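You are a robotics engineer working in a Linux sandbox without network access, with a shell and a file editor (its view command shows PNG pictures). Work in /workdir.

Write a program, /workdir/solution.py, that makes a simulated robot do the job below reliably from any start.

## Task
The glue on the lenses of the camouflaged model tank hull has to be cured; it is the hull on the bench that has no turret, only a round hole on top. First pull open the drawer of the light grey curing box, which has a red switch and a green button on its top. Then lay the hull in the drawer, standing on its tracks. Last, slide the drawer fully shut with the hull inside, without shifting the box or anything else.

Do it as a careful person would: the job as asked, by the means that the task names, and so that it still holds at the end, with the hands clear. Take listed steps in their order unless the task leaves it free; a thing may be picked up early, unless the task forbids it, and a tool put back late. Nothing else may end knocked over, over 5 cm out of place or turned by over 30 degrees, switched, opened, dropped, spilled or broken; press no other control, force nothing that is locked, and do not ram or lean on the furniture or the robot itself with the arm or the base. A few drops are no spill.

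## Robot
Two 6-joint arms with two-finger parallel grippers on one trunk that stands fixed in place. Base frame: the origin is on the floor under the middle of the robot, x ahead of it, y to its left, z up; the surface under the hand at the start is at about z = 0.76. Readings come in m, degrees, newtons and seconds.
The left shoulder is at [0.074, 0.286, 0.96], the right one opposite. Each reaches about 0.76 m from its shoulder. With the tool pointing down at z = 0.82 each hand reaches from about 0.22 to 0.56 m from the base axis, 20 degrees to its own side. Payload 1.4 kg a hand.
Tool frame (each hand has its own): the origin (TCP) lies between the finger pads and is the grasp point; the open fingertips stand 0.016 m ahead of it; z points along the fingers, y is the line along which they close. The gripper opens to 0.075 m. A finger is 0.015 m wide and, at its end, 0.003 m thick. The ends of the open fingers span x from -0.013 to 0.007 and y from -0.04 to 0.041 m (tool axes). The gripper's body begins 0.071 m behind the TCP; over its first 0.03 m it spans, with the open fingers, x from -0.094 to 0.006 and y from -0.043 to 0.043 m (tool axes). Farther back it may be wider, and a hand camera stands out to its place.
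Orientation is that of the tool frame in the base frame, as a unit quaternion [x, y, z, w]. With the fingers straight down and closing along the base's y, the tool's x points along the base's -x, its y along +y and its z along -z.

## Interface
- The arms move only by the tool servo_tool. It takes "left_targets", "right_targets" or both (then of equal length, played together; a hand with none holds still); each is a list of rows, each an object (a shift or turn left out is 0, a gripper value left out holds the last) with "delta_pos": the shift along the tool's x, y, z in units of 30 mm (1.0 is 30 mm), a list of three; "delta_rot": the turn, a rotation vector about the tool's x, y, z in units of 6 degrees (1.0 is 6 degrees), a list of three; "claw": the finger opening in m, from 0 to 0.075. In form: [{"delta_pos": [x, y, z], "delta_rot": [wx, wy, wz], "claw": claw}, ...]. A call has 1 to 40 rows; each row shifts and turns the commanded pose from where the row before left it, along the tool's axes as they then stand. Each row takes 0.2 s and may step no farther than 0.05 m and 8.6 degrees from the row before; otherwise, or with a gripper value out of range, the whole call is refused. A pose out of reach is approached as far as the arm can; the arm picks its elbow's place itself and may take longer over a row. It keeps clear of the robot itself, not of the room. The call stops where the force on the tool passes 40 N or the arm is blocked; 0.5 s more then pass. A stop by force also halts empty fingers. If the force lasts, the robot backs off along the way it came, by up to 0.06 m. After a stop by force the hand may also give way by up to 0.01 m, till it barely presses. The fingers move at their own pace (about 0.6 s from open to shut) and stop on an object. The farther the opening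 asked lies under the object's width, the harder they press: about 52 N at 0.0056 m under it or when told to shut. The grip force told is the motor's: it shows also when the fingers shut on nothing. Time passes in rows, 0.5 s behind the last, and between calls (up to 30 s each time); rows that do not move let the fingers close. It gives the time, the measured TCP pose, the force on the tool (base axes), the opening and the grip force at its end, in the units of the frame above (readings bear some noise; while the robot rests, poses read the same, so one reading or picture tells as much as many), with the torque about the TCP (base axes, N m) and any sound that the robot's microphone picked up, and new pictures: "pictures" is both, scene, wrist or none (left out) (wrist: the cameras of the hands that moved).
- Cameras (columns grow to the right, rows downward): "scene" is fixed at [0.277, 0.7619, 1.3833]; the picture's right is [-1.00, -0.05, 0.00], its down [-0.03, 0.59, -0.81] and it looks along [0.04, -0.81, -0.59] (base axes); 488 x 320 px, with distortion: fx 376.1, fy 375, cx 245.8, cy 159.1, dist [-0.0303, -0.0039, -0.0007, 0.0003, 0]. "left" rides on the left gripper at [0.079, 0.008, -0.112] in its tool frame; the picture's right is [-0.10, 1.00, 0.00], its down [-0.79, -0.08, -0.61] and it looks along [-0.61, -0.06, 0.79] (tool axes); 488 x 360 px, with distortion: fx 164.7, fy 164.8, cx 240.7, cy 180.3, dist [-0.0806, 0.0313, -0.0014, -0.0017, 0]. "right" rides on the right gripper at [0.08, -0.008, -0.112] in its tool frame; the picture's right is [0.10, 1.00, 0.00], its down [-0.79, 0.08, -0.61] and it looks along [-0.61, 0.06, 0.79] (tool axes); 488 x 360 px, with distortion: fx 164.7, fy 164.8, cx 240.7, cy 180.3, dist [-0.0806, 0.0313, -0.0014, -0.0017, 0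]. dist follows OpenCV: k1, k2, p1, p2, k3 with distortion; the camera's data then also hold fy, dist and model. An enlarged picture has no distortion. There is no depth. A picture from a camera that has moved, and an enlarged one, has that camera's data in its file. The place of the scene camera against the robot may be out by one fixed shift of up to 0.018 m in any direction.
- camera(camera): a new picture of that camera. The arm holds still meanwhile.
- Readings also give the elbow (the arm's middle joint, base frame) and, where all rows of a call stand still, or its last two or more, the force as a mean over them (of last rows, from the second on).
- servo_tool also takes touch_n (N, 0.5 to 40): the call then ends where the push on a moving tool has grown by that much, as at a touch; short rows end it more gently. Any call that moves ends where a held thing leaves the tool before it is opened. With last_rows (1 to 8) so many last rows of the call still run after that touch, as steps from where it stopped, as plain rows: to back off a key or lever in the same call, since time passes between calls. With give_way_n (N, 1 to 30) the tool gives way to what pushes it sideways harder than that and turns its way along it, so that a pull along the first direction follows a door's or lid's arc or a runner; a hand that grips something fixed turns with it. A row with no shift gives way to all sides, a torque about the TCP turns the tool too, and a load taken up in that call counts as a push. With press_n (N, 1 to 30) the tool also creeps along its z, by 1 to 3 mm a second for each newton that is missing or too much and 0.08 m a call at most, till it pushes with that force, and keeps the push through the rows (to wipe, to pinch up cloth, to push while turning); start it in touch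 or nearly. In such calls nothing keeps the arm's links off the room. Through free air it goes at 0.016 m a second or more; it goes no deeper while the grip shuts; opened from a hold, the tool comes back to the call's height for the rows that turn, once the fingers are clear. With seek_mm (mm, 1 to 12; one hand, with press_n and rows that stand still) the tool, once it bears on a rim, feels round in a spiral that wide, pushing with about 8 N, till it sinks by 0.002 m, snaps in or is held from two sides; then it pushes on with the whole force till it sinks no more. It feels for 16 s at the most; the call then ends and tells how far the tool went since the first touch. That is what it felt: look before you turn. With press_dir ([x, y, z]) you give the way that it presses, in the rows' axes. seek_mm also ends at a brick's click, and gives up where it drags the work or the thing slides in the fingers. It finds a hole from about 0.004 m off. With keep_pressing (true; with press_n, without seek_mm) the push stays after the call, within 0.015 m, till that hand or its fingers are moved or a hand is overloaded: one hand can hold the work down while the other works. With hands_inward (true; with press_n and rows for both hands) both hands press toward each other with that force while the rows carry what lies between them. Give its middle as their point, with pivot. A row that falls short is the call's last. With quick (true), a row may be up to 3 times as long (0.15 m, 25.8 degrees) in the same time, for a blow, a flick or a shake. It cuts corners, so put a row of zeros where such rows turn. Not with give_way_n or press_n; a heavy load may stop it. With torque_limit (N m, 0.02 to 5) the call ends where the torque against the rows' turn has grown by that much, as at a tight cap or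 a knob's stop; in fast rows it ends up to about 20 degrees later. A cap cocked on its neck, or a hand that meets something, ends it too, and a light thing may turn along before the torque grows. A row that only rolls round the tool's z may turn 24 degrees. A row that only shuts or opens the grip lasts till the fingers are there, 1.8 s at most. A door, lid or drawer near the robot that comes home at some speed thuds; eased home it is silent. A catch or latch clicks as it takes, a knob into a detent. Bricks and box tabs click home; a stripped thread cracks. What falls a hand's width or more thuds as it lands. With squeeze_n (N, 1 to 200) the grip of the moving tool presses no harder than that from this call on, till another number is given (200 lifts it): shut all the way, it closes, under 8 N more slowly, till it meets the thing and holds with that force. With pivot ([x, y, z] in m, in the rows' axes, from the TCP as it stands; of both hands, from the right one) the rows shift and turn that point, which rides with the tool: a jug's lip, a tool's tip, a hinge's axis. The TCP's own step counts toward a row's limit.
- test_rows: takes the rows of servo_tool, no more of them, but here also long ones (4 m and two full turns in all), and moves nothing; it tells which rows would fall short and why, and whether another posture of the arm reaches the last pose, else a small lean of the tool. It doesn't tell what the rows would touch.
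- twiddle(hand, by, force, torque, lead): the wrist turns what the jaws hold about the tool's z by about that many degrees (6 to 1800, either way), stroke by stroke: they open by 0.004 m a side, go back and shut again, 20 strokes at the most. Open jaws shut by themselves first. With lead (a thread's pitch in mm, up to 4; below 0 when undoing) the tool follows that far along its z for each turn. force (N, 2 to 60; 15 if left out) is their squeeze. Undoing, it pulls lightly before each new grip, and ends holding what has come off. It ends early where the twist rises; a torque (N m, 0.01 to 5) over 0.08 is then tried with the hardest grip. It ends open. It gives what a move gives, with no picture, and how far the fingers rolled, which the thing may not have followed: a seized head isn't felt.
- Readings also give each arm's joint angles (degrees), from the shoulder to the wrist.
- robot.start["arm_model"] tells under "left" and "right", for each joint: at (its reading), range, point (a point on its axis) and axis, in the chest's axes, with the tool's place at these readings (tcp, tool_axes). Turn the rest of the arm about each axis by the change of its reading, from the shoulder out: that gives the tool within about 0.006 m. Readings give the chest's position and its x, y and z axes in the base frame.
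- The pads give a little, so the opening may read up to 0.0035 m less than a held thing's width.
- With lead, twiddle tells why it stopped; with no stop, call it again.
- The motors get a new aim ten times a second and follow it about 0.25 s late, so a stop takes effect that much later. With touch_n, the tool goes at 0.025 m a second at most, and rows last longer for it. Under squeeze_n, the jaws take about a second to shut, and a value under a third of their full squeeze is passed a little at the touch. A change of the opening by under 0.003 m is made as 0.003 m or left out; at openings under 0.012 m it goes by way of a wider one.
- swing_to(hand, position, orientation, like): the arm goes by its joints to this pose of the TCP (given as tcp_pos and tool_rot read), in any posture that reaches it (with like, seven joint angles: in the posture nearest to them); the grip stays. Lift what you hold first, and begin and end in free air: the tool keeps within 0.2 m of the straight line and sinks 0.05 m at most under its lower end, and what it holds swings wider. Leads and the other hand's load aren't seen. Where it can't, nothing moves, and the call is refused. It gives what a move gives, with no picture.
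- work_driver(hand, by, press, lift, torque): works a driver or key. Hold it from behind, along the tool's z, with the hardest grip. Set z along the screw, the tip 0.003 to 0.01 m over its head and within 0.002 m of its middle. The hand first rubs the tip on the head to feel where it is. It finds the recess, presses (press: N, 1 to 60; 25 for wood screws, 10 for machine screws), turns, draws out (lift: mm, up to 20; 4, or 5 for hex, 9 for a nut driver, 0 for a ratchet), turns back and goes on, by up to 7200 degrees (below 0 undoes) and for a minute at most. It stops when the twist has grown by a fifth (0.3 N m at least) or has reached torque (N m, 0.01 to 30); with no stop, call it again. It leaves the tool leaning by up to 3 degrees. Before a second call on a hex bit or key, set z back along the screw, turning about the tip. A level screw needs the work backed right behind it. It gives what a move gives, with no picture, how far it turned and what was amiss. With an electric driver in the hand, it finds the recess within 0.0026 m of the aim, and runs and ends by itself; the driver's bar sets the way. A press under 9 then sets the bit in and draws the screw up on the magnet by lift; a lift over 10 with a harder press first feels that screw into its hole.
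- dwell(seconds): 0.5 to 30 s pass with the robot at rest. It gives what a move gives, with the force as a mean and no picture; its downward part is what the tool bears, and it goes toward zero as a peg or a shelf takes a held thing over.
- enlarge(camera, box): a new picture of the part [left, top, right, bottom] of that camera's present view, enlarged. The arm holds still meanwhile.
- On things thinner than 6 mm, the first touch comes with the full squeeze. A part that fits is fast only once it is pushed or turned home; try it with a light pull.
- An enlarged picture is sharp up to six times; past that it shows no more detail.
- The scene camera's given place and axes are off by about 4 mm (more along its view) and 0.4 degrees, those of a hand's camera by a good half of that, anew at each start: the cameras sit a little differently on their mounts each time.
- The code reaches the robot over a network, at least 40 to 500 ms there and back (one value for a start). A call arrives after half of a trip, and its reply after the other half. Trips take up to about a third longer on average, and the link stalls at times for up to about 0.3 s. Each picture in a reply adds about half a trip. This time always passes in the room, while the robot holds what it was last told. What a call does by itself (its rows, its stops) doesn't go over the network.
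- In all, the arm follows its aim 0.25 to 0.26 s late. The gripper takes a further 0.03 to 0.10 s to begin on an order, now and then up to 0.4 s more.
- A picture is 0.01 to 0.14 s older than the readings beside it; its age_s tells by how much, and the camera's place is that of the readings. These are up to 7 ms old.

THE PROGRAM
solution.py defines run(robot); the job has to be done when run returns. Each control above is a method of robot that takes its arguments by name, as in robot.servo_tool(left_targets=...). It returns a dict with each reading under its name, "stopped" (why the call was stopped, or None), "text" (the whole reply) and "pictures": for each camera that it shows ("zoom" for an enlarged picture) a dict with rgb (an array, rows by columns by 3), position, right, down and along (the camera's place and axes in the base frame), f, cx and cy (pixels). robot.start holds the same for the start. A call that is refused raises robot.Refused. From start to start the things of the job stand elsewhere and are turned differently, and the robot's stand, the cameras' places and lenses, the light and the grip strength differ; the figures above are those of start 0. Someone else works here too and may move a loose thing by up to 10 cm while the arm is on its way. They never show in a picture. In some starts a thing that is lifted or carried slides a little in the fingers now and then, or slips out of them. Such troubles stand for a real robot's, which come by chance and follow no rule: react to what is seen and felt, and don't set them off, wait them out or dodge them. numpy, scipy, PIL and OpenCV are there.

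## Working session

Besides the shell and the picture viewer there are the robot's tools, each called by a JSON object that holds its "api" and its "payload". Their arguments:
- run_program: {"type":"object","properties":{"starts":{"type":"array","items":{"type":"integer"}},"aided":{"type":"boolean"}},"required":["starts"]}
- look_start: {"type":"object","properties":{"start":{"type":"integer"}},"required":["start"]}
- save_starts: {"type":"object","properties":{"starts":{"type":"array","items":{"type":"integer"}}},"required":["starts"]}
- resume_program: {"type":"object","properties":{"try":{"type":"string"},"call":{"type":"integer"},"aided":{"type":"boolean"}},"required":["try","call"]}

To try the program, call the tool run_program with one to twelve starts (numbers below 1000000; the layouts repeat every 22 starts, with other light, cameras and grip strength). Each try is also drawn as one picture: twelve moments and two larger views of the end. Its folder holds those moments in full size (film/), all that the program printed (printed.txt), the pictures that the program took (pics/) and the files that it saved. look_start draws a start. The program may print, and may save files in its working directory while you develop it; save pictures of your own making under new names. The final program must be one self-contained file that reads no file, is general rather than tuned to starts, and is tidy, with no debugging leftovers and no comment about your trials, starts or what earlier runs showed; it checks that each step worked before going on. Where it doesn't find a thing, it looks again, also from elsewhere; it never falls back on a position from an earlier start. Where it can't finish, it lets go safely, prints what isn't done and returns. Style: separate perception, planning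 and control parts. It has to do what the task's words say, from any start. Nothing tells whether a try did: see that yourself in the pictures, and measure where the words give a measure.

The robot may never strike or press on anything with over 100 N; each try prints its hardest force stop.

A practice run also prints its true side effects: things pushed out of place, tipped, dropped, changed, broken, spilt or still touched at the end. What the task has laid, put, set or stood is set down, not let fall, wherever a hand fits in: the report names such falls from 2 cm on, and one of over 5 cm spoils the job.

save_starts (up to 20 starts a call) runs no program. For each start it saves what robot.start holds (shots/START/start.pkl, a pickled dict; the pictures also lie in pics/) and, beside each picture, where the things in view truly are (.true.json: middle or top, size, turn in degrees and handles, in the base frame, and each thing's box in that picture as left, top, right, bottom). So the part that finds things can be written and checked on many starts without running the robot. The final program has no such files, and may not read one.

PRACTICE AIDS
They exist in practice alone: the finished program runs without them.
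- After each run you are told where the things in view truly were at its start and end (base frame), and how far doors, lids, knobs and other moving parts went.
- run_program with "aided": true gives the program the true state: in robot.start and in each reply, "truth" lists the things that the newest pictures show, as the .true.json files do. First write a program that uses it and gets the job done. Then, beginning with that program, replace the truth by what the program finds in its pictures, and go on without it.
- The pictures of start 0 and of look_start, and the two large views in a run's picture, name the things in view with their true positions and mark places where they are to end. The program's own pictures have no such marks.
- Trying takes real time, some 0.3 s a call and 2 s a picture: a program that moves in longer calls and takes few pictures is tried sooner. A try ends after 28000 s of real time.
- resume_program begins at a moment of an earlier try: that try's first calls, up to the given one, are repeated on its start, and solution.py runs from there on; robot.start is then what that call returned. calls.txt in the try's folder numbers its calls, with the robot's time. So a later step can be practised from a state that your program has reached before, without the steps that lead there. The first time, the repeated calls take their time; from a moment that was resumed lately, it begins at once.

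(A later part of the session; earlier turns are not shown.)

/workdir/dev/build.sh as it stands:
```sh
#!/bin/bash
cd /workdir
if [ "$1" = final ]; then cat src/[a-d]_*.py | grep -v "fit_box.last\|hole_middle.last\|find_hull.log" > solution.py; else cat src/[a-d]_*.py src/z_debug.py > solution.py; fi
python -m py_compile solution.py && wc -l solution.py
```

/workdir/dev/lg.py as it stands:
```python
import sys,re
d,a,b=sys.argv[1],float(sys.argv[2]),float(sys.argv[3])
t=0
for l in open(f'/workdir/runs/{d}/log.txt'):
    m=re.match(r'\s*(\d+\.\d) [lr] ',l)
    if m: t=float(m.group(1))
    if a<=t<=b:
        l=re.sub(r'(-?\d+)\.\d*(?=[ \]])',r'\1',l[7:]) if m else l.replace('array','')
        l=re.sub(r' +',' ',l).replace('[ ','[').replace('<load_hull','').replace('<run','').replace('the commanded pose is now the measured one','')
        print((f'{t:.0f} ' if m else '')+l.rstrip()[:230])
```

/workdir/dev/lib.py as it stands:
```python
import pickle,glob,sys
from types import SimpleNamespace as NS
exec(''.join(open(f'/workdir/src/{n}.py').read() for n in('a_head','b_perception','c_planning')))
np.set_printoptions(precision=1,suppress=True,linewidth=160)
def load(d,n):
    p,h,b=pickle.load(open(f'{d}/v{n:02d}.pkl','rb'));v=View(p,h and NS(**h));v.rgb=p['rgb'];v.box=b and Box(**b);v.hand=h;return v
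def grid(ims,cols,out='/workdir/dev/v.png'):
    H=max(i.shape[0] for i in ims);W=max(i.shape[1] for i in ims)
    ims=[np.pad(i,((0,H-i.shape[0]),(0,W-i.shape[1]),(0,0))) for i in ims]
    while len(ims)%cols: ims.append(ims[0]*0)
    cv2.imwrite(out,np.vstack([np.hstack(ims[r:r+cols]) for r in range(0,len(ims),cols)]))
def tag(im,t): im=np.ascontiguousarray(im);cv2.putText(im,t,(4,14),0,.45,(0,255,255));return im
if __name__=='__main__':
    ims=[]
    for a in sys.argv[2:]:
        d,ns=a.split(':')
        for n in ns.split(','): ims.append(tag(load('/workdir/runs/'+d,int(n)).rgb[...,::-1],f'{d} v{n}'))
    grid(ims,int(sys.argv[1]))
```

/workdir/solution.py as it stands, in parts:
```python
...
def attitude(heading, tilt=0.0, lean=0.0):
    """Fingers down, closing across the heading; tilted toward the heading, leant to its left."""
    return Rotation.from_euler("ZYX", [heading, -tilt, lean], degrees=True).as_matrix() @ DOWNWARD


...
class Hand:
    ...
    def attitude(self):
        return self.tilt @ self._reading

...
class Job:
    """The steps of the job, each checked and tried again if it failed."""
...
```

{"api": "run_program", "payload": {"starts": [118,121,122,123,124,125]}}

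```text
start 118: the program ran to its end; ended at 165 s after 111 calls; force stops 0; side effects: none; picture: runs/013_start118/film.png
truly, at the start (base frame, m): curing box drawer middle [0.599, -0.23, 0.782], slid to 0.0 (shut 0.0, open 0.15); model tank hull middle [0.558, 0.315, 0.771], turned -3.0 degrees; curing box cord middle [0.467, -0.424, 0.775]; curing box start button middle [0.595, -0.29, 0.867], slid to -0.0 (shut 0.0, open 0.004); black tweezers leaf middle [0.322, 0.07, 0.764], turned to -0.0 degrees (shut 0.0, open 2.0); black tweezers middle [0.327, 0.078, 0.764], turned 82.0 degrees; model road wheel middle [0.316, -0.018, 0.762], turned 50.0 degrees; model road wheel middle [0.33, -0.016, 0.762], turned 22.0 degrees; fume fan cord middle [0.565, -0.457, 0.779]; glue needle middle [0.429, 0.159, 0.795], turned -90.0 degrees; curing box middle [0.65, -0.23, 0.812], turned -90.0 degrees; clear backing film middle [0.388, 0.004, 0.76], its own corners [[0.371, 0.026, 0.76], [0.384, -0.023, 0.76], [0.405, -0.017, 0.76], [0.392, 0.031, 0.76]], 100% lying open; taped glue stand middle [0.427, 0.161, 0.779], turned -97.0 degrees; holographic foil sheet middle [0.445, 0.059, 0.76], its own corners [[0.382, 0.085, 0.76], [0.399, 0.008, 0.765], [0.508, 0.032, 0.76], [0.491, 0.11, 0.76]], 100% lying open; curing box plug middle [0.435, -0.595, 0.812], turned 180.0 degrees; outlet box switch middle [0.35, -0.595, 0.801], turned to -8.0 degrees (shut 8.0, open -8.0)
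truly, at the end (base frame, m): curing box drawer middle [0.599, -0.23, 0.782], slid to 0.0 (shut 0.0, open 0.15); model tank hull middle [0.619, -0.236, 0.783], turned 179.0 degrees; curing box cord middle [0.467, -0.424, 0.775]; curing box start button middle [0.595, -0.29, 0.867], slid to -0.0 (shut 0.0, open 0.004); taped glue stand middle [0.427, 0.161, 0.779], turned -97.0 degrees; outlet box switch middle [0.35, -0.595, 0.801], turned to -8.0 degrees (shut 8.0, open -8.0); curing box plug middle [0.435, -0.595, 0.812], turned 180.0 degrees; nearly empty bag of model parts middle [0.425, 0.554, 0.765]; fume fan cord middle [0.565, -0.457, 0.779]; foil snippet middle [0.516, 0.208, 0.76], its own corners [[0.508, 0.217, 0.76], [0.506, 0.201, 0.76], [0.524, 0.199, 0.76], [0.526, 0.215, 0.76]], 100% lying open; curing box power switch middle [0.595, -0.165, 0.866], turned to 8.0 degrees (shut 8.0, open -8.0); small parts tin middle [0.48, 0.134, 0.769], turned -90.0 degrees; foil offcut middle [0.558, 0.201, 0.76], its own corners [[0.53, 0.241, 0.76], [0.539, 0.157, 0.76], [0.583, 0.161, 0.76], [0.585, 0.247, 0.76]], 100% lying open; fume fan plug middle [0.54, -0.595, 0.812], turned 180.0 degrees; black tweezers middle [0.327, 0.078, 0.764], turned 82.0 degrees; curing box middle [0.65, -0.23, 0.812], turned -90.0 degrees
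truly, parts that move: curing box drawer slides from 0 (shut) to 150 (open) mm: 0 at the start, 0 to 137.5 on the way, 0 at the end; curing box start button slides from 0 (shut) to 4 (open) mm: -0 at the start, -0 to -0 on the way, -0 at the end; black tweezers leaf turns from 0 (shut) to 2 (open) degrees: -0 at the start, -0 to -0 on the way, -0 at the end; outlet box switch turns from 8 (shut) to -8 (open) degrees: -8 at the start, -8 to -8 on the way, -8 at the end; fume fan switch turns from 8 (shut) to -8 (open) degrees: 8 at the start, 8 to 8 on the way, 8 at the end; curing box power switch turns from 8 (shut) to -8 (open) degrees: 8 at the start, 8 to 8 on the way, 8 at the end; fan rotor turns from 0 (shut) to 360 (open) degrees: 0 at the start, 0 to 0 on the way, 0 at the end
Done: the hull stands in the shut drawer.

start 121: the program ran to its end; ended at 207 s after 135 calls; force stops 0; side effects: none; picture: runs/013_start121/film.png
truly, at the start (base frame, m): curing box drawer middle [0.649, -0.23, 0.782], slid to 0.0 (shut 0.0, open 0.15); model tank hull middle [0.545, 0.338, 0.771], turned 21.0 degrees; black tweezers leaf middle [0.372, 0.07, 0.764], turned to -0.0 degrees (shut 0.0, open 2.0); black tweezers middle [0.377, 0.078, 0.764], turned 82.0 degrees; holographic foil sheet middle [0.495, 0.059, 0.76], its own corners [[0.432, 0.085, 0.76], [0.449, 0.008, 0.765], [0.558, 0.032, 0.76], [0.541, 0.11, 0.76]], 100% lying open; taped glue stand middle [0.477, 0.161, 0.779], turned -97.0 degrees; used foil sheet middle [0.51, -0.012, 0.76], its own corners [[0.459, 0.007, 0.76], [0.473, -0.051, 0.76], [0.56, -0.031, 0.76], [0.547, 0.028, 0.76]], 100% lying open; curing box cord middle [0.517, -0.424, 0.775]; small parts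 tin middle [0.53, 0.134, 0.769], turned -90.0 degrees; curing box start button middle [0.645, -0.29, 0.867], slid to -0.0 (shut 0.0, open 0.004); curing box power switch middle [0.645, -0.165, 0.866], turned to 8.0 degrees (shut 8.0, open -8.0); foil snippet middle [0.566, 0.208, 0.76], its own corners [[0.558, 0.217, 0.76], [0.556, 0.201, 0.76], [0.574, 0.199, 0.76], [0.576, 0.215, 0.76]], 100% lying open; curing box middle [0.7, -0.23, 0.812], turned -90.0 degrees; outlet box switch middle [0.4, -0.595, 0.801], turned to -8.0 degrees (shut 8.0, open -8.0); fume fan cord middle [0.615, -0.457, 0.779]; curing box plug middle [0.485, -0.595, 0.812], turned 180.0 degrees
truly, at the end (base frame, m): curing box drawer middle [0.649, -0.23, 0.782], slid to 0.0 (shut 0.0, open 0.15); model tank hull middle [0.671, -0.229, 0.783], turned 0.0 degrees; curing box cord middle [0.517, -0.424, 0.775]; outlet box switch middle [0.4, -0.595, 0.801], turned to -8.0 degrees (shut 8.0, open -8.0); taped glue stand middle [0.477, 0.161, 0.779], turned -97.0 degrees; curing box plug middle [0.485, -0.595, 0.812], turned 180.0 degrees; nearly empty bag of model parts middle [0.475, 0.554, 0.765]; curing box start button middle [0.645, -0.29, 0.867], slid to -0.0 (shut 0.0, open 0.004); foil snippet middle [0.566, 0.208, 0.76], its own corners [[0.558, 0.217, 0.76], [0.556, 0.201, 0.76], [0.574, 0.199, 0.76], [0.576, 0.215, 0.76]], 100% lying open; fume fan cord middle [0.615, -0.457, 0.779]; black tweezers leaf middle [0.372, 0.07, 0.764], turned to -0.0 degrees (shut 0.0, open 2.0); black tweezers middle [0.377, 0.078, 0.764], turned 82.0 degrees; small parts tin middle [0.53, 0.134, 0.769], turned -90.0 degrees; curing box power switch middle [0.645, -0.165, 0.866], turned to 8.0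 degrees (shut 8.0, open -8.0); foil offcut middle [0.608, 0.201, 0.76], its own corners [[0.58, 0.241, 0.76], [0.589, 0.157, 0.76], [0.633, 0.161, 0.76], [0.635, 0.247, 0.76]], 100% lying open; show case hood middle [0.47, 0.67, 0.794], turned -93.0 degrees
truly, parts that move: curing box drawer slides from 0 (shut) to 150 (open) mm: 0 at the start, 0 to 140.3 on the way, 0 at the end; black tweezers leaf turns from 0 (shut) to 2 (open) degrees: -0 at the start, -0 to -0 on the way, -0 at the end; curing box start button slides from 0 (shut) to 4 (open) mm: -0 at the start, -0 to -0 on the way, -0 at the end; curing box power switch turns from 8 (shut) to -8 (open) degrees: 8 at the start, 8 to 8 on the way, 8 at the end; outlet box switch turns from 8 (shut) to -8 (open) degrees: -8 at the start, -8 to -8 on the way, -8 at the end; fume fan switch turns from 8 (shut) to -8 (open) degrees: 8 at the start, 8 to 8 on the way, 8 at the end; fan rotor turns from 0 (shut) to 360 (open) degrees: 0 at the start, 0 to 0 on the way, 0 at the end; top bench pedestal drawer slides from 0 (shut) to 455 (open) mm: 0 at the start, 0 to 0 on the way, 0 at the end
Moving the hull: the left hand stopped: stopped in row 5 (left hand): the held thing left the tool; the commanded pose is now the measured one.
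Done: the hull stands in the shut drawer.

start 122: the program ran to its end; ended at 204 s after 123 calls; force stops 0; side effects: none; picture: runs/013_start122/film.png
truly, at the start (base frame, m): curing box drawer middle [0.649, -0.23, 0.782], slid to 0.0 (shut 0.0, open 0.15); model tank hull middle [0.454, 0.344, 0.771], turned 179.0 degrees; outlet box switch middle [0.4, -0.595, 0.801], turned to -8.0 degrees (shut 8.0, open -8.0); curing box plug middle [0.485, -0.595, 0.812], turned 180.0 degrees; black tweezers leaf middle [0.372, 0.07, 0.764], turned to -0.0 degrees (shut 0.0, open 2.0); black tweezers middle [0.377, 0.078, 0.764], turned 82.0 degrees; curing box cord middle [0.517, -0.424, 0.775]; fume fan plug middle [0.59, -0.595, 0.812], turned 180.0 degrees; taped glue stand middle [0.477, 0.161, 0.779], turned -97.0 degrees; holographic foil sheet middle [0.495, 0.059, 0.76], its own corners [[0.432, 0.085, 0.76], [0.449, 0.008, 0.765], [0.558, 0.032, 0.76], [0.541, 0.11, 0.76]], 100% lying open; used foil sheet middle [0.51, -0.012, 0.76], its own corners [[0.459, 0.007, 0.76], [0.473, -0.051, 0.76], [0.56, -0.031, 0.76], [0.547, 0.028, 0.76]], 100% lying open; small parts tin middle [0.53, 0.134, 0.769], turned -90.0 degrees; fume fan cord middle [0.615, -0.457, 0.779]; foil offcut middle [0.608, 0.201, 0.76], its own corners [[0.58, 0.241, 0.76], [0.589, 0.157, 0.76], [0.633, 0.161, 0.76], [0.635, 0.247, 0.76]], 100% lying open
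truly, at the end (base frame, m): curing box drawer middle [0.649, -0.23, 0.782], slid to 0.0 (shut 0.0, open 0.15); model tank hull middle [0.666, -0.226, 0.783], turned 0.0 degrees; curing box cord middle [0.517, -0.424, 0.775]; outlet box switch middle [0.4, -0.595, 0.801], turned to -8.0 degrees (shut 8.0, open -8.0); taped glue stand middle [0.477, 0.161, 0.779], turned -97.0 degrees; curing box plug middle [0.485, -0.595, 0.812], turned 180.0 degrees; curing box start button middle [0.645, -0.29, 0.867], slid to -0.0 (shut 0.0, open 0.004); nearly empty bag of model parts middle [0.475, 0.554, 0.765]; foil snippet middle [0.566, 0.208, 0.76], its own corners [[0.558, 0.217, 0.76], [0.556, 0.201, 0.76], [0.574, 0.199, 0.76], [0.576, 0.215, 0.76]], 100% lying open; fume fan cord middle [0.615, -0.457, 0.779]; black tweezers leaf middle [0.372, 0.07, 0.764], turned to -0.0 degrees (shut 0.0, open 2.0); black tweezers middle [0.377, 0.078, 0.764], turned 82.0 degrees; small parts tin middle [0.53, 0.134, 0.769], turned -90.0 degrees; curing box power switch middle [0.645, -0.165, 0.866], turned to 8.0 degrees (shut 8.0, open -8.0); fume fan plug middle [0.59, -0.595, 0.812], turned 180.0 degrees; foil offcut middle [0.608, 0.201, 0.76], its own corners [[0.58, 0.241, 0.76], [0.589, 0.157, 0.76], [0.633, 0.161, 0.76], [0.635, 0.247, 0.76]], 100% lying open
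truly, parts that move: curing box drawer slides from 0 (shut) to 150 (open) mm: 0 at the start, 0 to 136.5 on the way, 0 at the end; outlet box switch turns from 8 (shut) to -8 (open) degrees: -8 at the start, -8 to -8 on the way, -8 at the end; black tweezers leaf turns from 0 (shut) to 2 (open) degrees: -0 at the start, -0 to -0 on the way, -0 at the end; curing box start button slides from 0 (shut) to 4 (open) mm: -0 at the start, -0 to -0 on the way, -0 at the end; curing box power switch turns from 8 (shut) to -8 (open) degrees: 8 at the start, 8 to 8 on the way, 8 at the end; fume fan switch turns from 8 (shut) to -8 (open) degrees: 8 at the start, 8 to 8 on the way, 8 at the end; fan rotor turns from 0 (shut) to 360 (open) degrees: 0 at the start, 0 to 0 on the way, 0 at the end; top bench pedestal drawer slides from 0 (shut) to 455 (open) mm: 0 at the start, 0 to 0 on the way, 0 at the end
Moving the hull: the hull is not where it was seen.
Done: the hull stands in the shut drawer.

start 123: the program ran to its end; ended at 255 s after 143 calls; force stops 0; side effects: none; picture: runs/013_start123/film.png
truly, at the start (base frame, m): curing box drawer middle [0.549, -0.18, 0.782], slid to 0.0 (shut 0.0, open 0.15); model tank hull middle [0.317, 0.378, 0.771], turned -106.0 degrees; black tweezers middle [0.277, 0.128, 0.764], turned 82.0 degrees; black tweezers leaf middle [0.272, 0.12, 0.764], turned to -0.0 degrees (shut 0.0, open 2.0); model road wheel middle [0.28, 0.034, 0.762], turned 22.0 degrees; holographic foil sheet middle [0.395, 0.109, 0.76], its own corners [[0.332, 0.135, 0.76], [0.349, 0.058, 0.765], [0.458, 0.082, 0.76], [0.441, 0.16, 0.76]], 100% lying open; model road wheel middle [0.266, 0.032, 0.762], turned 50.0 degrees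; used foil sheet middle [0.41, 0.038, 0.76], its own corners [[0.359, 0.057, 0.76], [0.373, -0.001, 0.76], [0.46, 0.019, 0.76], [0.447, 0.078, 0.76]], 100% lying open; taped glue stand middle [0.377, 0.211, 0.779], turned -97.0 degrees; small parts tin middle [0.43, 0.184, 0.769], turned -90.0 degrees; curing box start button middle [0.545, -0.24, 0.867], slid to -0.0 (shut 0.0, open 0.004); curing box power switch middle [0.545, -0.115, 0.866], turned to 8.0 degrees (shut 8.0, open -8.0); foil snippet middle [0.465, 0.238, 0.76], its own corners [[0.455, 0.242, 0.76], [0.457, 0.23, 0.76], [0.475, 0.234, 0.76], [0.473, 0.246, 0.76]], 100% lying open; foil snippet middle [0.466, 0.258, 0.76], its own corners [[0.458, 0.267, 0.76], [0.456, 0.251, 0.76], [0.474, 0.249, 0.76], [0.476, 0.265, 0.76]], 100% lying open; curing box cord middle [0.417, -0.374, 0.775]; curing box middle [0.6, -0.18, 0.812], turned -90.0 degrees
truly, at the end (base frame, m): curing box drawer middle [0.549, -0.18, 0.782], slid to 0.0 (shut 0.0, open 0.15); model tank hull middle [0.57, -0.182, 0.783], turned -179.0 degrees; curing box cord middle [0.417, -0.374, 0.775]; curing box plug middle [0.385, -0.545, 0.812], turned 180.0 degrees; curing box start button middle [0.545, -0.24, 0.867], slid to -0.0 (shut 0.0, open 0.004); taped glue stand middle [0.377, 0.211, 0.779], turned -97.0 degrees; outlet box switch middle [0.3, -0.545, 0.801], turned to -8.0 degrees (shut 8.0, open -8.0); fume fan cord middle [0.515, -0.407, 0.779]; foil snippet middle [0.466, 0.258, 0.76], its own corners [[0.458, 0.267, 0.76], [0.456, 0.251, 0.76], [0.474, 0.249, 0.76], [0.476, 0.265, 0.76]], 100% lying open; foil snippet middle [0.465, 0.238, 0.76], its own corners [[0.455, 0.242, 0.76], [0.457, 0.23, 0.76], [0.475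, 0.234, 0.76], [0.473, 0.246, 0.76]], 100% lying open; small parts tin middle [0.43, 0.184, 0.769], turned -90.0 degrees; fume fan plug middle [0.49, -0.545, 0.812], turned 180.0 degrees; foil offcut middle [0.508, 0.251, 0.76], its own corners [[0.48, 0.291, 0.76], [0.489, 0.207, 0.76], [0.533, 0.211, 0.76], [0.535, 0.297, 0.76]], 100% lying open; black tweezers middle [0.277, 0.128, 0.764], turned 82.0 degrees; black tweezers leaf middle [0.272, 0.12, 0.764], turned to -0.0 degrees (shut 0.0, open 2.0); curing box power switch middle [0.545, -0.115, 0.866], turned to 8.0 degrees (shut 8.0, open -8.0)
truly, parts that move: curing box drawer slides from 0 (shut) to 150 (open) mm: 0 at the start, 0 to 139.7 on the way, 0 at the end; black tweezers leaf turns from 0 (shut) to 2 (open) degrees: -0 at the start, -0 to -0 on the way, -0 at the end; curing box start button slides from 0 (shut) to 4 (open) mm: -0 at the start, -0 to -0 on the way, -0 at the end; curing box power switch turns from 8 (shut) to -8 (open) degrees: 8 at the start, 8 to 8 on the way, 8 at the end; fume fan switch turns from 8 (shut) to -8 (open) degrees: 8 at the start, 8 to 8 on the way, 8 at the end; fan rotor turns from 0 (shut) to 360 (open) degrees: 0 at the start, 0 to 0 on the way, 0 at the end; outlet box switch turns from 8 (shut) to -8 (open) degrees: -8 at the start, -8 to -8 on the way, -8 at the end
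Moving the hull: the fingers met something on their way down.
Moving the hull: the fingers met something on their way down.
Done: the hull stands in the shut drawer.

start 124: the program ran to its end; ended at 191 s after 104 calls; force stops 0; side effects: none; picture: runs/013_start124/film.png
truly, at the start (base frame, m): curing box drawer middle [0.549, -0.18, 0.782], slid to 0.0 (shut 0.0, open 0.15); model tank hull middle [0.335, 0.375, 0.771], turned -67.0 degrees; model road wheel middle [0.266, 0.032, 0.762], turned 50.0 degrees; model road wheel middle [0.28, 0.034, 0.762], turned 22.0 degrees; black tweezers middle [0.277, 0.128, 0.764], turned 82.0 degrees; black tweezers leaf middle [0.272, 0.12, 0.764], turned to -0.0 degrees (shut 0.0, open 2.0); curing box start button middle [0.545, -0.24, 0.867], slid to -0.0 (shut 0.0, open 0.004); curing box cord middle [0.417, -0.374, 0.775]; curing box power switch middle [0.545, -0.115, 0.866], turned to 8.0 degrees (shut 8.0, open -8.0); holographic foil sheet middle [0.395, 0.109, 0.76], its own corners [[0.332, 0.135, 0.76], [0.349, 0.058, 0.765], [0.458, 0.082, 0.76], [0.441, 0.16, 0.76]], 100% lying open; used foil sheet middle [0.41, 0.038, 0.76], its own corners [[0.359, 0.057, 0.76], [0.373, -0.001, 0.76], [0.46, 0.019, 0.76], [0.447, 0.078, 0.76]], 100% lying open; taped glue stand middle [0.377, 0.211, 0.779], turned -97.0 degrees; curing box middle [0.6, -0.18, 0.812], turned -90.0 degrees; small parts tin middle [0.43, 0.184, 0.769], turned -90.0 degrees; fume fan cord middle [0.515, -0.407, 0.779]; foil snippet middle [0.465, 0.238, 0.76], its own corners [[0.455, 0.242, 0.76], [0.457, 0.23, 0.76], [0.475, 0.234, 0.76], [0.473, 0.246, 0.76]], 100% lying open
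truly, at the end (base frame, m): curing box drawer middle [0.549, -0.18, 0.782], slid to 0.0 (shut 0.0, open 0.15); model tank hull middle [0.567, -0.182, 0.783], turned -179.0 degrees; curing box cord middle [0.417, -0.374, 0.775]; glue needle middle [0.379, 0.209, 0.795], turned -90.0 degrees; taped glue stand middle [0.377, 0.211, 0.779], turned -97.0 degrees; curing box start button middle [0.545, -0.24, 0.867], slid to -0.0 (shut 0.0, open 0.004); curing box plug middle [0.385, -0.545, 0.812], turned 180.0 degrees; outlet box switch middle [0.3, -0.545, 0.801], turned to -8.0 degrees (shut 8.0, open -8.0); fume fan cord middle [0.515, -0.407, 0.779]; foil snippet middle [0.466, 0.258, 0.76], its own corners [[0.458, 0.267, 0.76], [0.456, 0.251, 0.76], [0.474, 0.249, 0.76], [0.476, 0.265, 0.76]], 100% lying open; foil snippet middle [0.465, 0.238, 0.76], its own corners [[0.455, 0.242, 0.76], [0.457, 0.23, 0.76], [0.475, 0.234, 0.76], [0.473, 0.246, 0.76]], 100% lying open; small parts tin middle [0.43, 0.184, 0.769], turned -90.0 degrees; model road wheel middle [0.446, 0.192, 0.766], turned 87.0 degrees; fume fan plug middle [0.49, -0.545, 0.812], turned 180.0 degrees; model stowage box middle [0.446, 0.176, 0.766], turned 75.0 degrees; foil offcut middle [0.508, 0.251, 0.76], its own corners [[0.48, 0.291, 0.76], [0.489, 0.207, 0.76], [0.533, 0.211, 0.76], [0.535, 0.297, 0.76]], 100% lying open
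truly, parts that move: curing box drawer slides from 0 (shut) to 150 (open) mm: 0 at the start, 0 to 138.8 on the way, 0 at the end; black tweezers leaf turns from 0 (shut) to 2 (open) degrees: -0 at the start, -0 to -0 on the way, -0 at the end; curing box start button slides from 0 (shut) to 4 (open) mm: -0 at the start, -0 to -0 on the way, -0 at the end; curing box power switch turns from 8 (shut) to -8 (open) degrees: 8 at the start, 8 to 8 on the way, 8 at the end; fume fan switch turns from 8 (shut) to -8 (open) degrees: 8 at the start, 8 to 8 on the way, 8 at the end; fan rotor turns from 0 (shut) to 360 (open) degrees: 0 at the start, 0 to 0 on the way, 0 at the end; outlet box switch turns from 8 (shut) to -8 (open) degrees: -8 at the start, -8 to -8 on the way, -8 at the end
Done: the hull stands in the shut drawer.

start 125: the program ran to its end; ended at 215 s after 138 calls; force stops 0; side effects: none; picture: runs/013_start125/film.png
truly, at the start (base frame, m): curing box drawer middle [0.599, -0.23, 0.782], slid to 0.0 (shut 0.0, open 0.15); model tank hull middle [0.545, 0.354, 0.771], turned 177.0 degrees; black tweezers leaf middle [0.322, 0.07, 0.764], turned to -0.0 degrees (shut 0.0, open 2.0); black tweezers middle [0.327, 0.078, 0.764], turned 82.0 degrees; holographic foil sheet middle [0.445, 0.059, 0.76], its own corners [[0.382, 0.085, 0.76], [0.399, 0.008, 0.765], [0.508, 0.032, 0.76], [0.491, 0.11, 0.76]], 100% lying open; taped glue stand middle [0.427, 0.161, 0.779], turned -97.0 degrees; used foil sheet middle [0.46, -0.012, 0.76], its own corners [[0.409, 0.007, 0.76], [0.423, -0.051, 0.76], [0.51, -0.031, 0.76], [0.497, 0.028, 0.76]], 100% lying open; small parts tin middle [0.48, 0.134, 0.769], turned -90.0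 degrees; curing box power switch middle [0.595, -0.165, 0.866], turned to 8.0 degrees (shut 8.0, open -8.0); curing box start button middle [0.595, -0.29, 0.867], slid to -0.0 (shut 0.0, open 0.004); curing box cord middle [0.467, -0.424, 0.775]; foil snippet middle [0.515, 0.188, 0.76], its own corners [[0.505, 0.192, 0.76], [0.507, 0.18, 0.76], [0.525, 0.184, 0.76], [0.523, 0.196, 0.76]], 100% lying open; foil snippet middle [0.516, 0.208, 0.76], its own corners [[0.508, 0.217, 0.76], [0.506, 0.201, 0.76], [0.524, 0.199, 0.76], [0.526, 0.215, 0.76]], 100% lying open; curing box middle [0.65, -0.23, 0.812], turned -90.0 degrees; foil offcut middle [0.558, 0.201, 0.76], its own corners [[0.53, 0.241, 0.76], [0.539, 0.157, 0.76], [0.583, 0.161, 0.76], [0.585, 0.247, 0.76]], 100% lying open; fume fan cord middle [0.565, -0.457, 0.779]
truly, at the end (base frame, m): curing box drawer middle [0.599, -0.23, 0.782], slid to 0.0 (shut 0.0, open 0.15); model tank hull middle [0.617, -0.23, 0.783], turned 0.0 degrees; curing box cord middle [0.467, -0.424, 0.775]; curing box start button middle [0.595, -0.29, 0.867], slid to -0.0 (shut 0.0, open 0.004); taped glue stand middle [0.427, 0.161, 0.779], turned -97.0 degrees; outlet box switch middle [0.35, -0.595, 0.801], turned to -8.0 degrees (shut 8.0, open -8.0); curing box plug middle [0.435, -0.595, 0.812], turned 180.0 degrees; nearly empty bag of model parts middle [0.425, 0.554, 0.765]; foil snippet middle [0.516, 0.208, 0.76], its own corners [[0.508, 0.217, 0.76], [0.506, 0.201, 0.76], [0.524, 0.199, 0.76], [0.526, 0.215, 0.76]], 100% lying open; fume fan cord middle [0.565, -0.457, 0.779]; foil snippet middle [0.515, 0.188, 0.76], its own corners [[0.505, 0.192, 0.76], [0.507, 0.18, 0.76], [0.525, 0.184, 0.76], [0.523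, 0.196, 0.76]], 100% lying open; curing box power switch middle [0.595, -0.165, 0.866], turned to 8.0 degrees (shut 8.0, open -8.0); small parts tin middle [0.48, 0.134, 0.769], turned -90.0 degrees; foil offcut middle [0.558, 0.201, 0.76], its own corners [[0.53, 0.241, 0.76], [0.539, 0.157, 0.76], [0.583, 0.161, 0.76], [0.585, 0.247, 0.76]], 100% lying open; black tweezers leaf middle [0.322, 0.07, 0.764], turned to -0.0 degrees (shut 0.0, open 2.0); black tweezers middle [0.327, 0.078, 0.764], turned 82.0 degrees
truly, parts that move: curing box drawer slides from 0 (shut) to 150 (open) mm: 0 at the start, 0 to 140.7 on the way, 0 at the end; black tweezers leaf turns from 0 (shut) to 2 (open) degrees: -0 at the start, -0 to -0 on the way, -0 at the end; curing box power switch turns from 8 (shut) to -8 (open) degrees: 8 at the start, 8 to 8 on the way, 8 at the end; curing box start button slides from 0 (shut) to 4 (open) mm: -0 at the start, -0 to -0 on the way, -0 at the end; fume fan switch turns from 8 (shut) to -8 (open) degrees: 8 at the start, 8 to 8 on the way, 8 at the end; fan rotor turns from 0 (shut) to 360 (open) degrees: 0 at the start, 0 to 0 on the way, 0 at the end; outlet box switch turns from 8 (shut) to -8 (open) degrees: -8 at the start, -8 to -8 on the way, -8 at the end
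Moving the hull: the hull is not where it was seen.
Moving the hull: the left hand stopped: stopped in row 6 (left hand): the held thing left the tool; the commanded pose is now the measured one.
Done: the hull stands in the shut drawer.
```

```bash
cd /workdir && f(){ python dev/lg.py $1 $2 $3 | grep -v "shift<\|grip 0\|fly<rest\|find_box\|settle<" | cut -c1-170; }; echo 122; f 013_start122 52 85; echo 123; f 013_start123 60 135; echo 125; f 013_start125 52 112; grep -c "out of reach" runs/013*/log.txt
```

```text
122
53 l [387 -38 939] err [1 -7 5 ] att [-46 22 0] F [-0 1 1] gap 74 fly<view_from<study_staging_area<study_hull
57 l [422 339 909] err [-3 1 -5] att [5 17 0] F [-3 -1 -1] gap 74 fly<view_from<study_hull<locate_hull
 find_hull v9 (([451.8, 343.5, 781. ]), 91) 1.7/0.82
 choose_spot [415.8 -82.5 777.9] -105 middle [422.8 -68.5 760. ]
61 l [452 343 860] err [0 -0 2] att [90 25 0] F [-5 1 -1] gap 74 hover_over<pick<stage
 find_hull v10 None
71 r [422 -231 1034] err [-2 -1 -4 ] att [0 33 0] F [0 -1 0] gap 74 fly<view_from<study_box<locate_box
 fit_box v11 [711.3 -230.3 757.1] head -0.3 travel 141.2 tilt [0.3 0.1] score 151 panel 0.95
76 l [442 343 920] err [-2 1 5] att [6 18 0] F [-7 -0 -0] gap 74 fly<view_from<study_hull<locate_hull
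 find_hull v12 (([516.4, 393.4, 781. ]), 84) 1.7/0.84
 choose_spot [415.8 -82.5 777.9] -105 middle [422.8 -68.5 760. ]
80 l [518 387 858] err [2 -6 1 ] att [83 25 -0] F [-10 -1 -1] gap 74 hover_over<pick<stage
 find_hull v13 (([519.8, 392.9, 781. ]), 82) 2.0/0.80
123
63 l [314 382 864] err [5 -1 6] att [-15 26 0] F [-0 -0 2] gap 75 hover_over<pick<stage
 find_hull v9 (([305.9, 384.6, 781. ]), 165) 2.4/0.65
68 l [305 383 800] err [-0 -1 31 ] att [-15 25 -0] F [-0 -1 2 ] gap 75 touch_down<pick<stage ["left hand out of reach, approached as far as the arm can: row 1 (row 1: the
76 r [318 -186 1040 ] err [-0 -2 -3] att [-0 34 -0 ] F [-1 -1 -4] gap 75 fly<view_from<study_box<locate_box
 fit_box v10 [608.7 -188.9 759.5] head -1.1 travel 145.5 tilt [0.2 0.1] score 118 panel 0.97
82 l [302 374 915] err [0 -2 0] att [17 16 -0] F [4 0 1] gap 75 fly<view_from<study_hull<locate_hull
 find_hull v11 (([306.9, 384.7, 781. ]), 164) 1.6/0.65
 choose_spot [308.2 -29.2 777.9] -112 middle [315.2 -22.2 760. ]
86 l [291 389 859] err [-0 0 1] att [-15 26 0] F [0 -2 2] gap 75 hover_over<pick<stage
 find_hull v12 (([305.9, 384.8, 781. ]), 164) 2.4/0.66
94 l [290 389 807] err [0 0 37] att [-15 26 -0] F [-0 0 2] gap 75 touch_down<pick<stage ["left hand out of reach, approached as far as the arm can: row 1 (row 1: the arm 
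104 r [318 -183 1042 ] err [-0 -0 -0] att [-0 34 0] F [-1 -3 -4] gap 75 fly<view_from<study_box<locate_box
 fit_box v13 [610.9 -188.6 759. ] head -1.1 travel 147.0 tilt [-0. -0.1] score 117 panel 0.98
110 l [286 384 918] err [1 -0 3] att [20 17 0] F [4 1 2 ] gap 75 fly<view_from<study_hull<locate_hull
 find_hull v14 (([306.9, 384.7, 781. ]), 166) 1.7/0.68
 choose_spot [308.2 -29.2 777.9] -112 middle [315.2 -22.2 760. ]
114 l [324 381 859] err [2 0 1] att [-13 26 0] F [0 -0 1] gap 75 hover_over<pick<stage
 find_hull v15 (([308.1, 383.9, 781. ]), 163) 2.2/0.65
122 l [329 382 778] err [6 2 8] att [-17 27 0] F [-3 -0 8] gap 75 touch_down<pick<stage
 find_hull v16 (([308.8, 381.8, 781. ]), 164) 2.3/0.61
130 l [324 378 845] err [-3 -2 -2 ] att [-17 25 -0] F [-4 0 -2] gap 49 carry<pick<stage
 find_hull v17 (([322.3, 376.8, 845.8]), 164) 2.1/0.86
132 l [308 341 848] err [1 2 0] att [8 26 0] F [3 1 -0] gap 49 carry<stage
125
53 l [544 361 857] err [-0 1 -0] att [90 25 0] F [-9 0 -0] gap 75 hover_over<pick<stage
 find_hull v9 (([695.7, 447.6, 781. ]), 0) 1.1/0.41
63 r [363 -226 1041] err [-3 0 -8] att [-1 33 -0] F [1 -1 -1] gap 75 fly<view_from<study_box<locate_box
 fit_box v10 [657.9 -235.8 766.5] head -1.6 travel 146.3 tilt [-0.1 -0. ] score 148 panel 0.95
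68 l [557 350 917] err [-5 1 1] att [5 18 0] F [-12 -2 -3] gap 75 fly<view_from<study_hull<locate_hull
 find_hull v11 (([487.4, 410.8, 781. ]), 92) 1.6/0.93
 choose_spot [368.6 -69.8 777.9] -110 middle [368.6 -69.8 760. ]
72 l [491 406 859] err [3 -4 1] att [91 25 -0] F [-4 -0 0] gap 75 hover_over<pick<stage
 find_hull v12 (([489.8, 418.7, 781. ]), 91) 2.1/0.91
76 l [489 420 776] err [-0 1 6] att [91 26 -0] F [-2 -0 5] gap 75 touch_down<pick<stage
 find_hull v13 (([491. , 417.7, 781. ]), 92) 2.1/0.91 1.6/0.09
84 l [483 420 824] err [-4 0 -22] att [90 25 1] F [4 0 -1 ] gap 14 carry<pick<stage stopped in row 6 (left hand): the held thing left the tool;  ['stopped in row 6 (left 
92 r [364 -228 1044 ] err [-2 -0 -5] att [-1 34 -0] F [-1 -0 -2] gap 75 fly<view_from<study_box<locate_box
 fit_box v14 [660. -236.1 766.7] head -1.6 travel 147.6 tilt [0. -0.] score 142 panel 0.95
98 l [505 403 916] err [-4 -6 1] att [12 17 0] F [-10 -2 -3] gap 18 fly<view_from<study_hull<locate_hull
 find_hull v15 (([477. , 415.1, 781. ]), 91) 1.6/0.88
 choose_spot [368.6 -69.8 777.9] -110 middle [368.6 -69.8 760. ]
103 l [476 416 857] err [-0 1 -0] att [91 25 -0] F [-5 -0 -0] gap 74 hover_over<pick<stage
 find_hull v16 (([479.3, 413.6, 781. ]), 90) 2.0/0.90
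109 l [480 413 777] err [1 0 7] att [90 26 -0] F [-0 -0 5] gap 74 touch_down<pick<stage
 find_hull v17 (([479.5, 414.7, 781. ]), 90) 2.0/0.92 1.6/0.08
runs/013_start118/log.txt:0
runs/013_start121/log.txt:0
runs/013_start122/log.txt:0
runs/013_start123/log.txt:8
runs/013_start124/log.txt:0
runs/013_start125/log.txt:0
```

```bash
cd /workdir && grep "out of reach" runs/013_start123/log.txt | cut -c1-60,140-460 | head -8; python dev/lib.py 3 013_start125:9,11,15 013_start123:9,16 013_start122:10; python - <<'E'
import pickle,numpy as np
s=pickle.load(open('/workdir/shots/13/start.pkl','rb'))
m=s['arm_model']['left']; print(m['at'],m['range'])
print([ (k,v) for k,v in s.items() if 'joint' in k])
E
grep -n "servo_tool" runs/013_start123/calls.txt | head -3 | cut -c1-200
```

```text
  67.8 l [305.8 383.5 800.9] err [-0.1 -1.1 31. ] att [-15.3ft hand out of reach, approached as far as the arm can: row 1 (row 1: the arm would meet the robot's body; short by 0.003 m and 0.0 degrees)"]
  68.9 l [305.7 383.4 800.9] err [-0.1 -0.1  5. ] att [-15.3and out of reach, approached as far as the arm can: row 1 (row 1: the arm would meet the robot's body; short by 0.005 m and 0.0 degrees)"]
  89.8 l [290.8 389.5 807.6] err [0.3 0.3 3.7] att [-15.7  2 out of reach, approached as far as the arm can: row 2 (row 2: the arm would meet the robot's body; short by 0.004 m and 0.0 degrees)"]
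  91.0 l [290.7 389.5 807.5] err [0.2 0.3 3.6] att [-15.7  2t of reach, approached as far as the arm can: row 1 (row 1: the arm would meet the robot's body; short by 0.004 m and 0.0 degrees)"]
  92.2 l [290.7 389.4 807.5] err [0.2 0.2 3.6] att [-15.7  2 out of reach, approached as far as the arm can: row 1 (row 1: the arm would meet the robot's body; short by 0.004 m and 0.0 degrees)"]
  93.3 l [290.6 389.4 807.5] err [0.1 0.2 3.6] att [-15.7  2 out of reach, approached as far as the arm can: row 1 (row 1: the arm would meet the robot's body; short by 0.004 m and 0.0 degrees)"]
  94.4 l [290.6 389.4 807.4] err [ 0.1  0.2 37.5] att [-15.7ft hand out of reach, approached as far as the arm can: row 1 (row 1: the arm would meet the robot's body; short by 0.005 m and 0.0 degrees)"]
  95.5 l [290.6 389.4 807.4] err [0. 0. 5.] att [-15.7  26. t of reach, approached as far as the arm can: row 1 (row 1: the arm would meet the robot's body; short by 0.005 m and 0.0 degrees)"]
[33.34, 19.82, 0.0, 90.44, 69.38, 89.56, 33.18] [[-148.0, 173.0], [-88.0, 118.0], [0.0, 0.0], [2.0, 175.0], [-88.0, 88.0], [2.0, 178.0], [-118.0, 118.0]]
[('left_joint angles', [33.3, 19.8, 0.0, 90.4, 69.4, 89.6, 33.2]), ('right_joint angles', [17.3, 14.9, 0.0, 92.1, 73.0, 89.6, 17.2])]
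2:2 3.2 s servo_tool
3:3 5.2 s servo_tool
5:5 11.4 s servo_tool
```

View /workdir/dev/v.png

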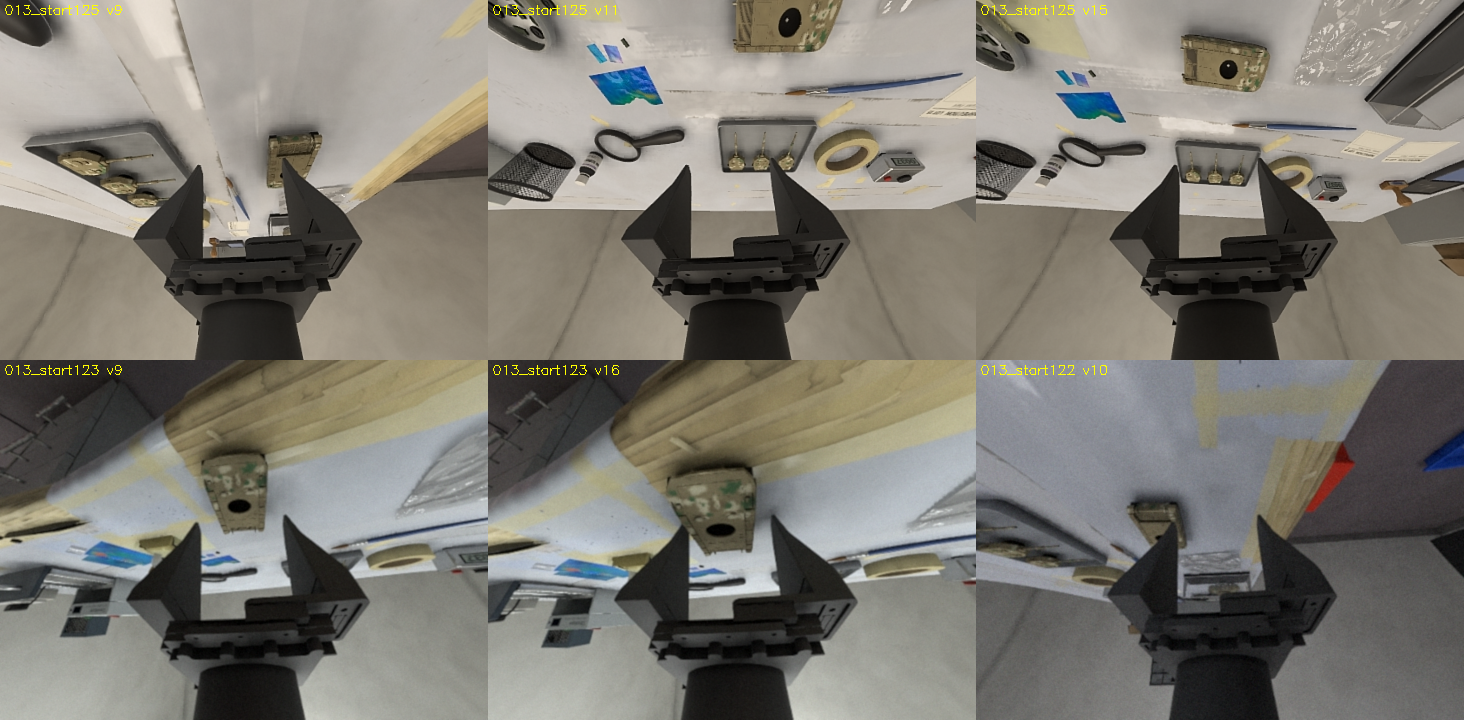

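```bash
cd /workdir && dev/build.sh && cat >> solution.py <<'E'

def run(robot):
    job=Job(robot); h=job.left
    def test(poses):
        rows=[]; p,t=h.position,h._reading
        for q,u in poses:
            rows.append({"delta_pos":(t.T@(q-p)/0.03).tolist(),"delta_rot":(Rotation.from_matrix(t.T@u).as_rotvec(degrees=True)/6).tolist()}); p,t=q,u
        r=robot.test_rows(left_targets=rows); return r
    P=lambda x,y,z,hd,t:(np.array([x,y,z]),attitude(hd,t))
    r=test([P(.305,.383,.86,-15,26),P(.305,.383,.775,-15,26)]); print({k:v for k,v in r.items() if k!='pictures'})
    r=test([P(.405,.383,.86,-15,26),P(.405,.383,.775,-15,26)]); print({k:v for k,v in r.items() if k!='pictures'})
    for t in (0,13,26):
        print(t,[(hd,min([x for x in (.25,.26,.27,.28,.29,.30,.31,.32,.33,.34,.35) if 'body' not in test([P(x,.33,.86,hd,t),P(x,.33,.772,hd,t)])['text']]+[9])) for hd in (0,30,60)])
E
```

```text
1257 solution.py
```

{"api": "run_program", "payload": {"starts": [123]}}

```text
start 123: the program ran to its end; ended at 43 s after 101 calls; force stops 0; side effects: none; picture: runs/014_start123/film.png
truly, at the start (base frame, m): curing box drawer middle [0.549, -0.18, 0.782], slid to 0.0 (shut 0.0, open 0.15); model tank hull middle [0.317, 0.378, 0.771], turned -106.0 degrees; black tweezers middle [0.277, 0.128, 0.764], turned 82.0 degrees; black tweezers leaf middle [0.272, 0.12, 0.764], turned to -0.0 degrees (shut 0.0, open 2.0); model road wheel middle [0.28, 0.034, 0.762], turned 22.0 degrees; holographic foil sheet middle [0.395, 0.109, 0.76], its own corners [[0.332, 0.135, 0.76], [0.349, 0.058, 0.765], [0.458, 0.082, 0.76], [0.441, 0.16, 0.76]], 100% lying open; model road wheel middle [0.266, 0.032, 0.762], turned 50.0 degrees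; used foil sheet middle [0.41, 0.038, 0.76], its own corners [[0.359, 0.057, 0.76], [0.373, -0.001, 0.76], [0.46, 0.019, 0.76], [0.447, 0.078, 0.76]], 100% lying open; taped glue stand middle [0.377, 0.211, 0.779], turned -97.0 degrees; small parts tin middle [0.43, 0.184, 0.769], turned -90.0 degrees; curing box start button middle [0.545, -0.24, 0.867], slid to -0.0 (shut 0.0, open 0.004); curing box power switch middle [0.545, -0.115, 0.866], turned to 8.0 degrees (shut 8.0, open -8.0); foil snippet middle [0.465, 0.238, 0.76], its own corners [[0.455, 0.242, 0.76], [0.457, 0.23, 0.76], [0.475, 0.234, 0.76], [0.473, 0.246, 0.76]], 100% lying open; foil snippet middle [0.466, 0.258, 0.76], its own corners [[0.458, 0.267, 0.76], [0.456, 0.251, 0.76], [0.474, 0.249, 0.76], [0.476, 0.265, 0.76]], 100% lying open; curing box cord middle [0.417, -0.374, 0.775]; curing box middle [0.6, -0.18, 0.812], turned -90.0 degrees
truly, at the end (base frame, m): curing box drawer middle [0.549, -0.18, 0.782], slid to 0.0 (shut 0.0, open 0.15); model tank hull middle [0.317, 0.378, 0.771], turned -106.0 degrees; black tweezers middle [0.277, 0.128, 0.764], turned 82.0 degrees; black tweezers leaf middle [0.272, 0.12, 0.764], turned to -0.0 degrees (shut 0.0, open 2.0); model road wheel middle [0.28, 0.034, 0.762], turned 22.0 degrees; holographic foil sheet middle [0.395, 0.109, 0.76], its own corners [[0.332, 0.135, 0.76], [0.349, 0.058, 0.765], [0.458, 0.082, 0.76], [0.441, 0.16, 0.76]], 100% lying open; model road wheel middle [0.266, 0.032, 0.762], turned 50.0 degrees; used foil sheet middle [0.41, 0.038, 0.76], its own corners [[0.359, 0.057, 0.76], [0.373, -0.001, 0.76], [0.46, 0.019, 0.76], [0.447, 0.078, 0.76]], 100% lying open; taped glue stand middle [0.377, 0.211, 0.779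], turned -97.0 degrees; small parts tin middle [0.43, 0.184, 0.769], turned -90.0 degrees; curing box start button middle [0.545, -0.24, 0.867], slid to -0.0 (shut 0.0, open 0.004); curing box power switch middle [0.545, -0.115, 0.866], turned to 8.0 degrees (shut 8.0, open -8.0); foil snippet middle [0.465, 0.238, 0.76], its own corners [[0.455, 0.242, 0.76], [0.457, 0.23, 0.76], [0.475, 0.234, 0.76], [0.473, 0.246, 0.76]], 100% lying open; foil snippet middle [0.466, 0.258, 0.76], its own corners [[0.458, 0.267, 0.76], [0.456, 0.251, 0.76], [0.474, 0.249, 0.76], [0.476, 0.265, 0.76]], 100% lying open; curing box cord middle [0.417, -0.374, 0.775]; curing box middle [0.6, -0.18, 0.812], turned -90.0 degrees
truly, parts that move: curing box drawer slides from 0 (shut) to 150 (open) mm: 0 at the start, 0 to 0 on the way, 0 at the end; black tweezers leaf turns from 0 (shut) to 2 (open) degrees: -0 at the start, -0 to -0 on the way, -0 at the end; curing box start button slides from 0 (shut) to 4 (open) mm: -0 at the start, -0 to -0 on the way, -0 at the end; curing box power switch turns from 8 (shut) to -8 (open) degrees: 8 at the start, 8 to 8 on the way, 8 at the end
{'stopped': None, 'text': "left hand would fall short: row 2 (row 2: the arm would meet the robot's body; short by 0.017 m and 0.0 degrees; no clear posture reaches the last pose from here; it does with the tool turned by [-13.0, 3.0, -7.0] degrees about the base axes)", 'left hand would fall short': "row 2 (row 2: the arm would meet the robot's body; short by 0.017 m and 0.0 degrees; no clear posture reaches the last pose from here; it does with the tool turned by [-13.0, 3.0, -7.0] degrees about the base axes)"}
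{'stopped': None, 'text': 'every row is in reach', 'every row is in reach': ''}
0 [(0, 0.25), (30, 0.25), (60, 0.25)]
13 [(0, 0.28), (30, 0.27), (60, 0.25)]
26 [(0, 0.32), (30, 0.3), (60, 0.26)]
```

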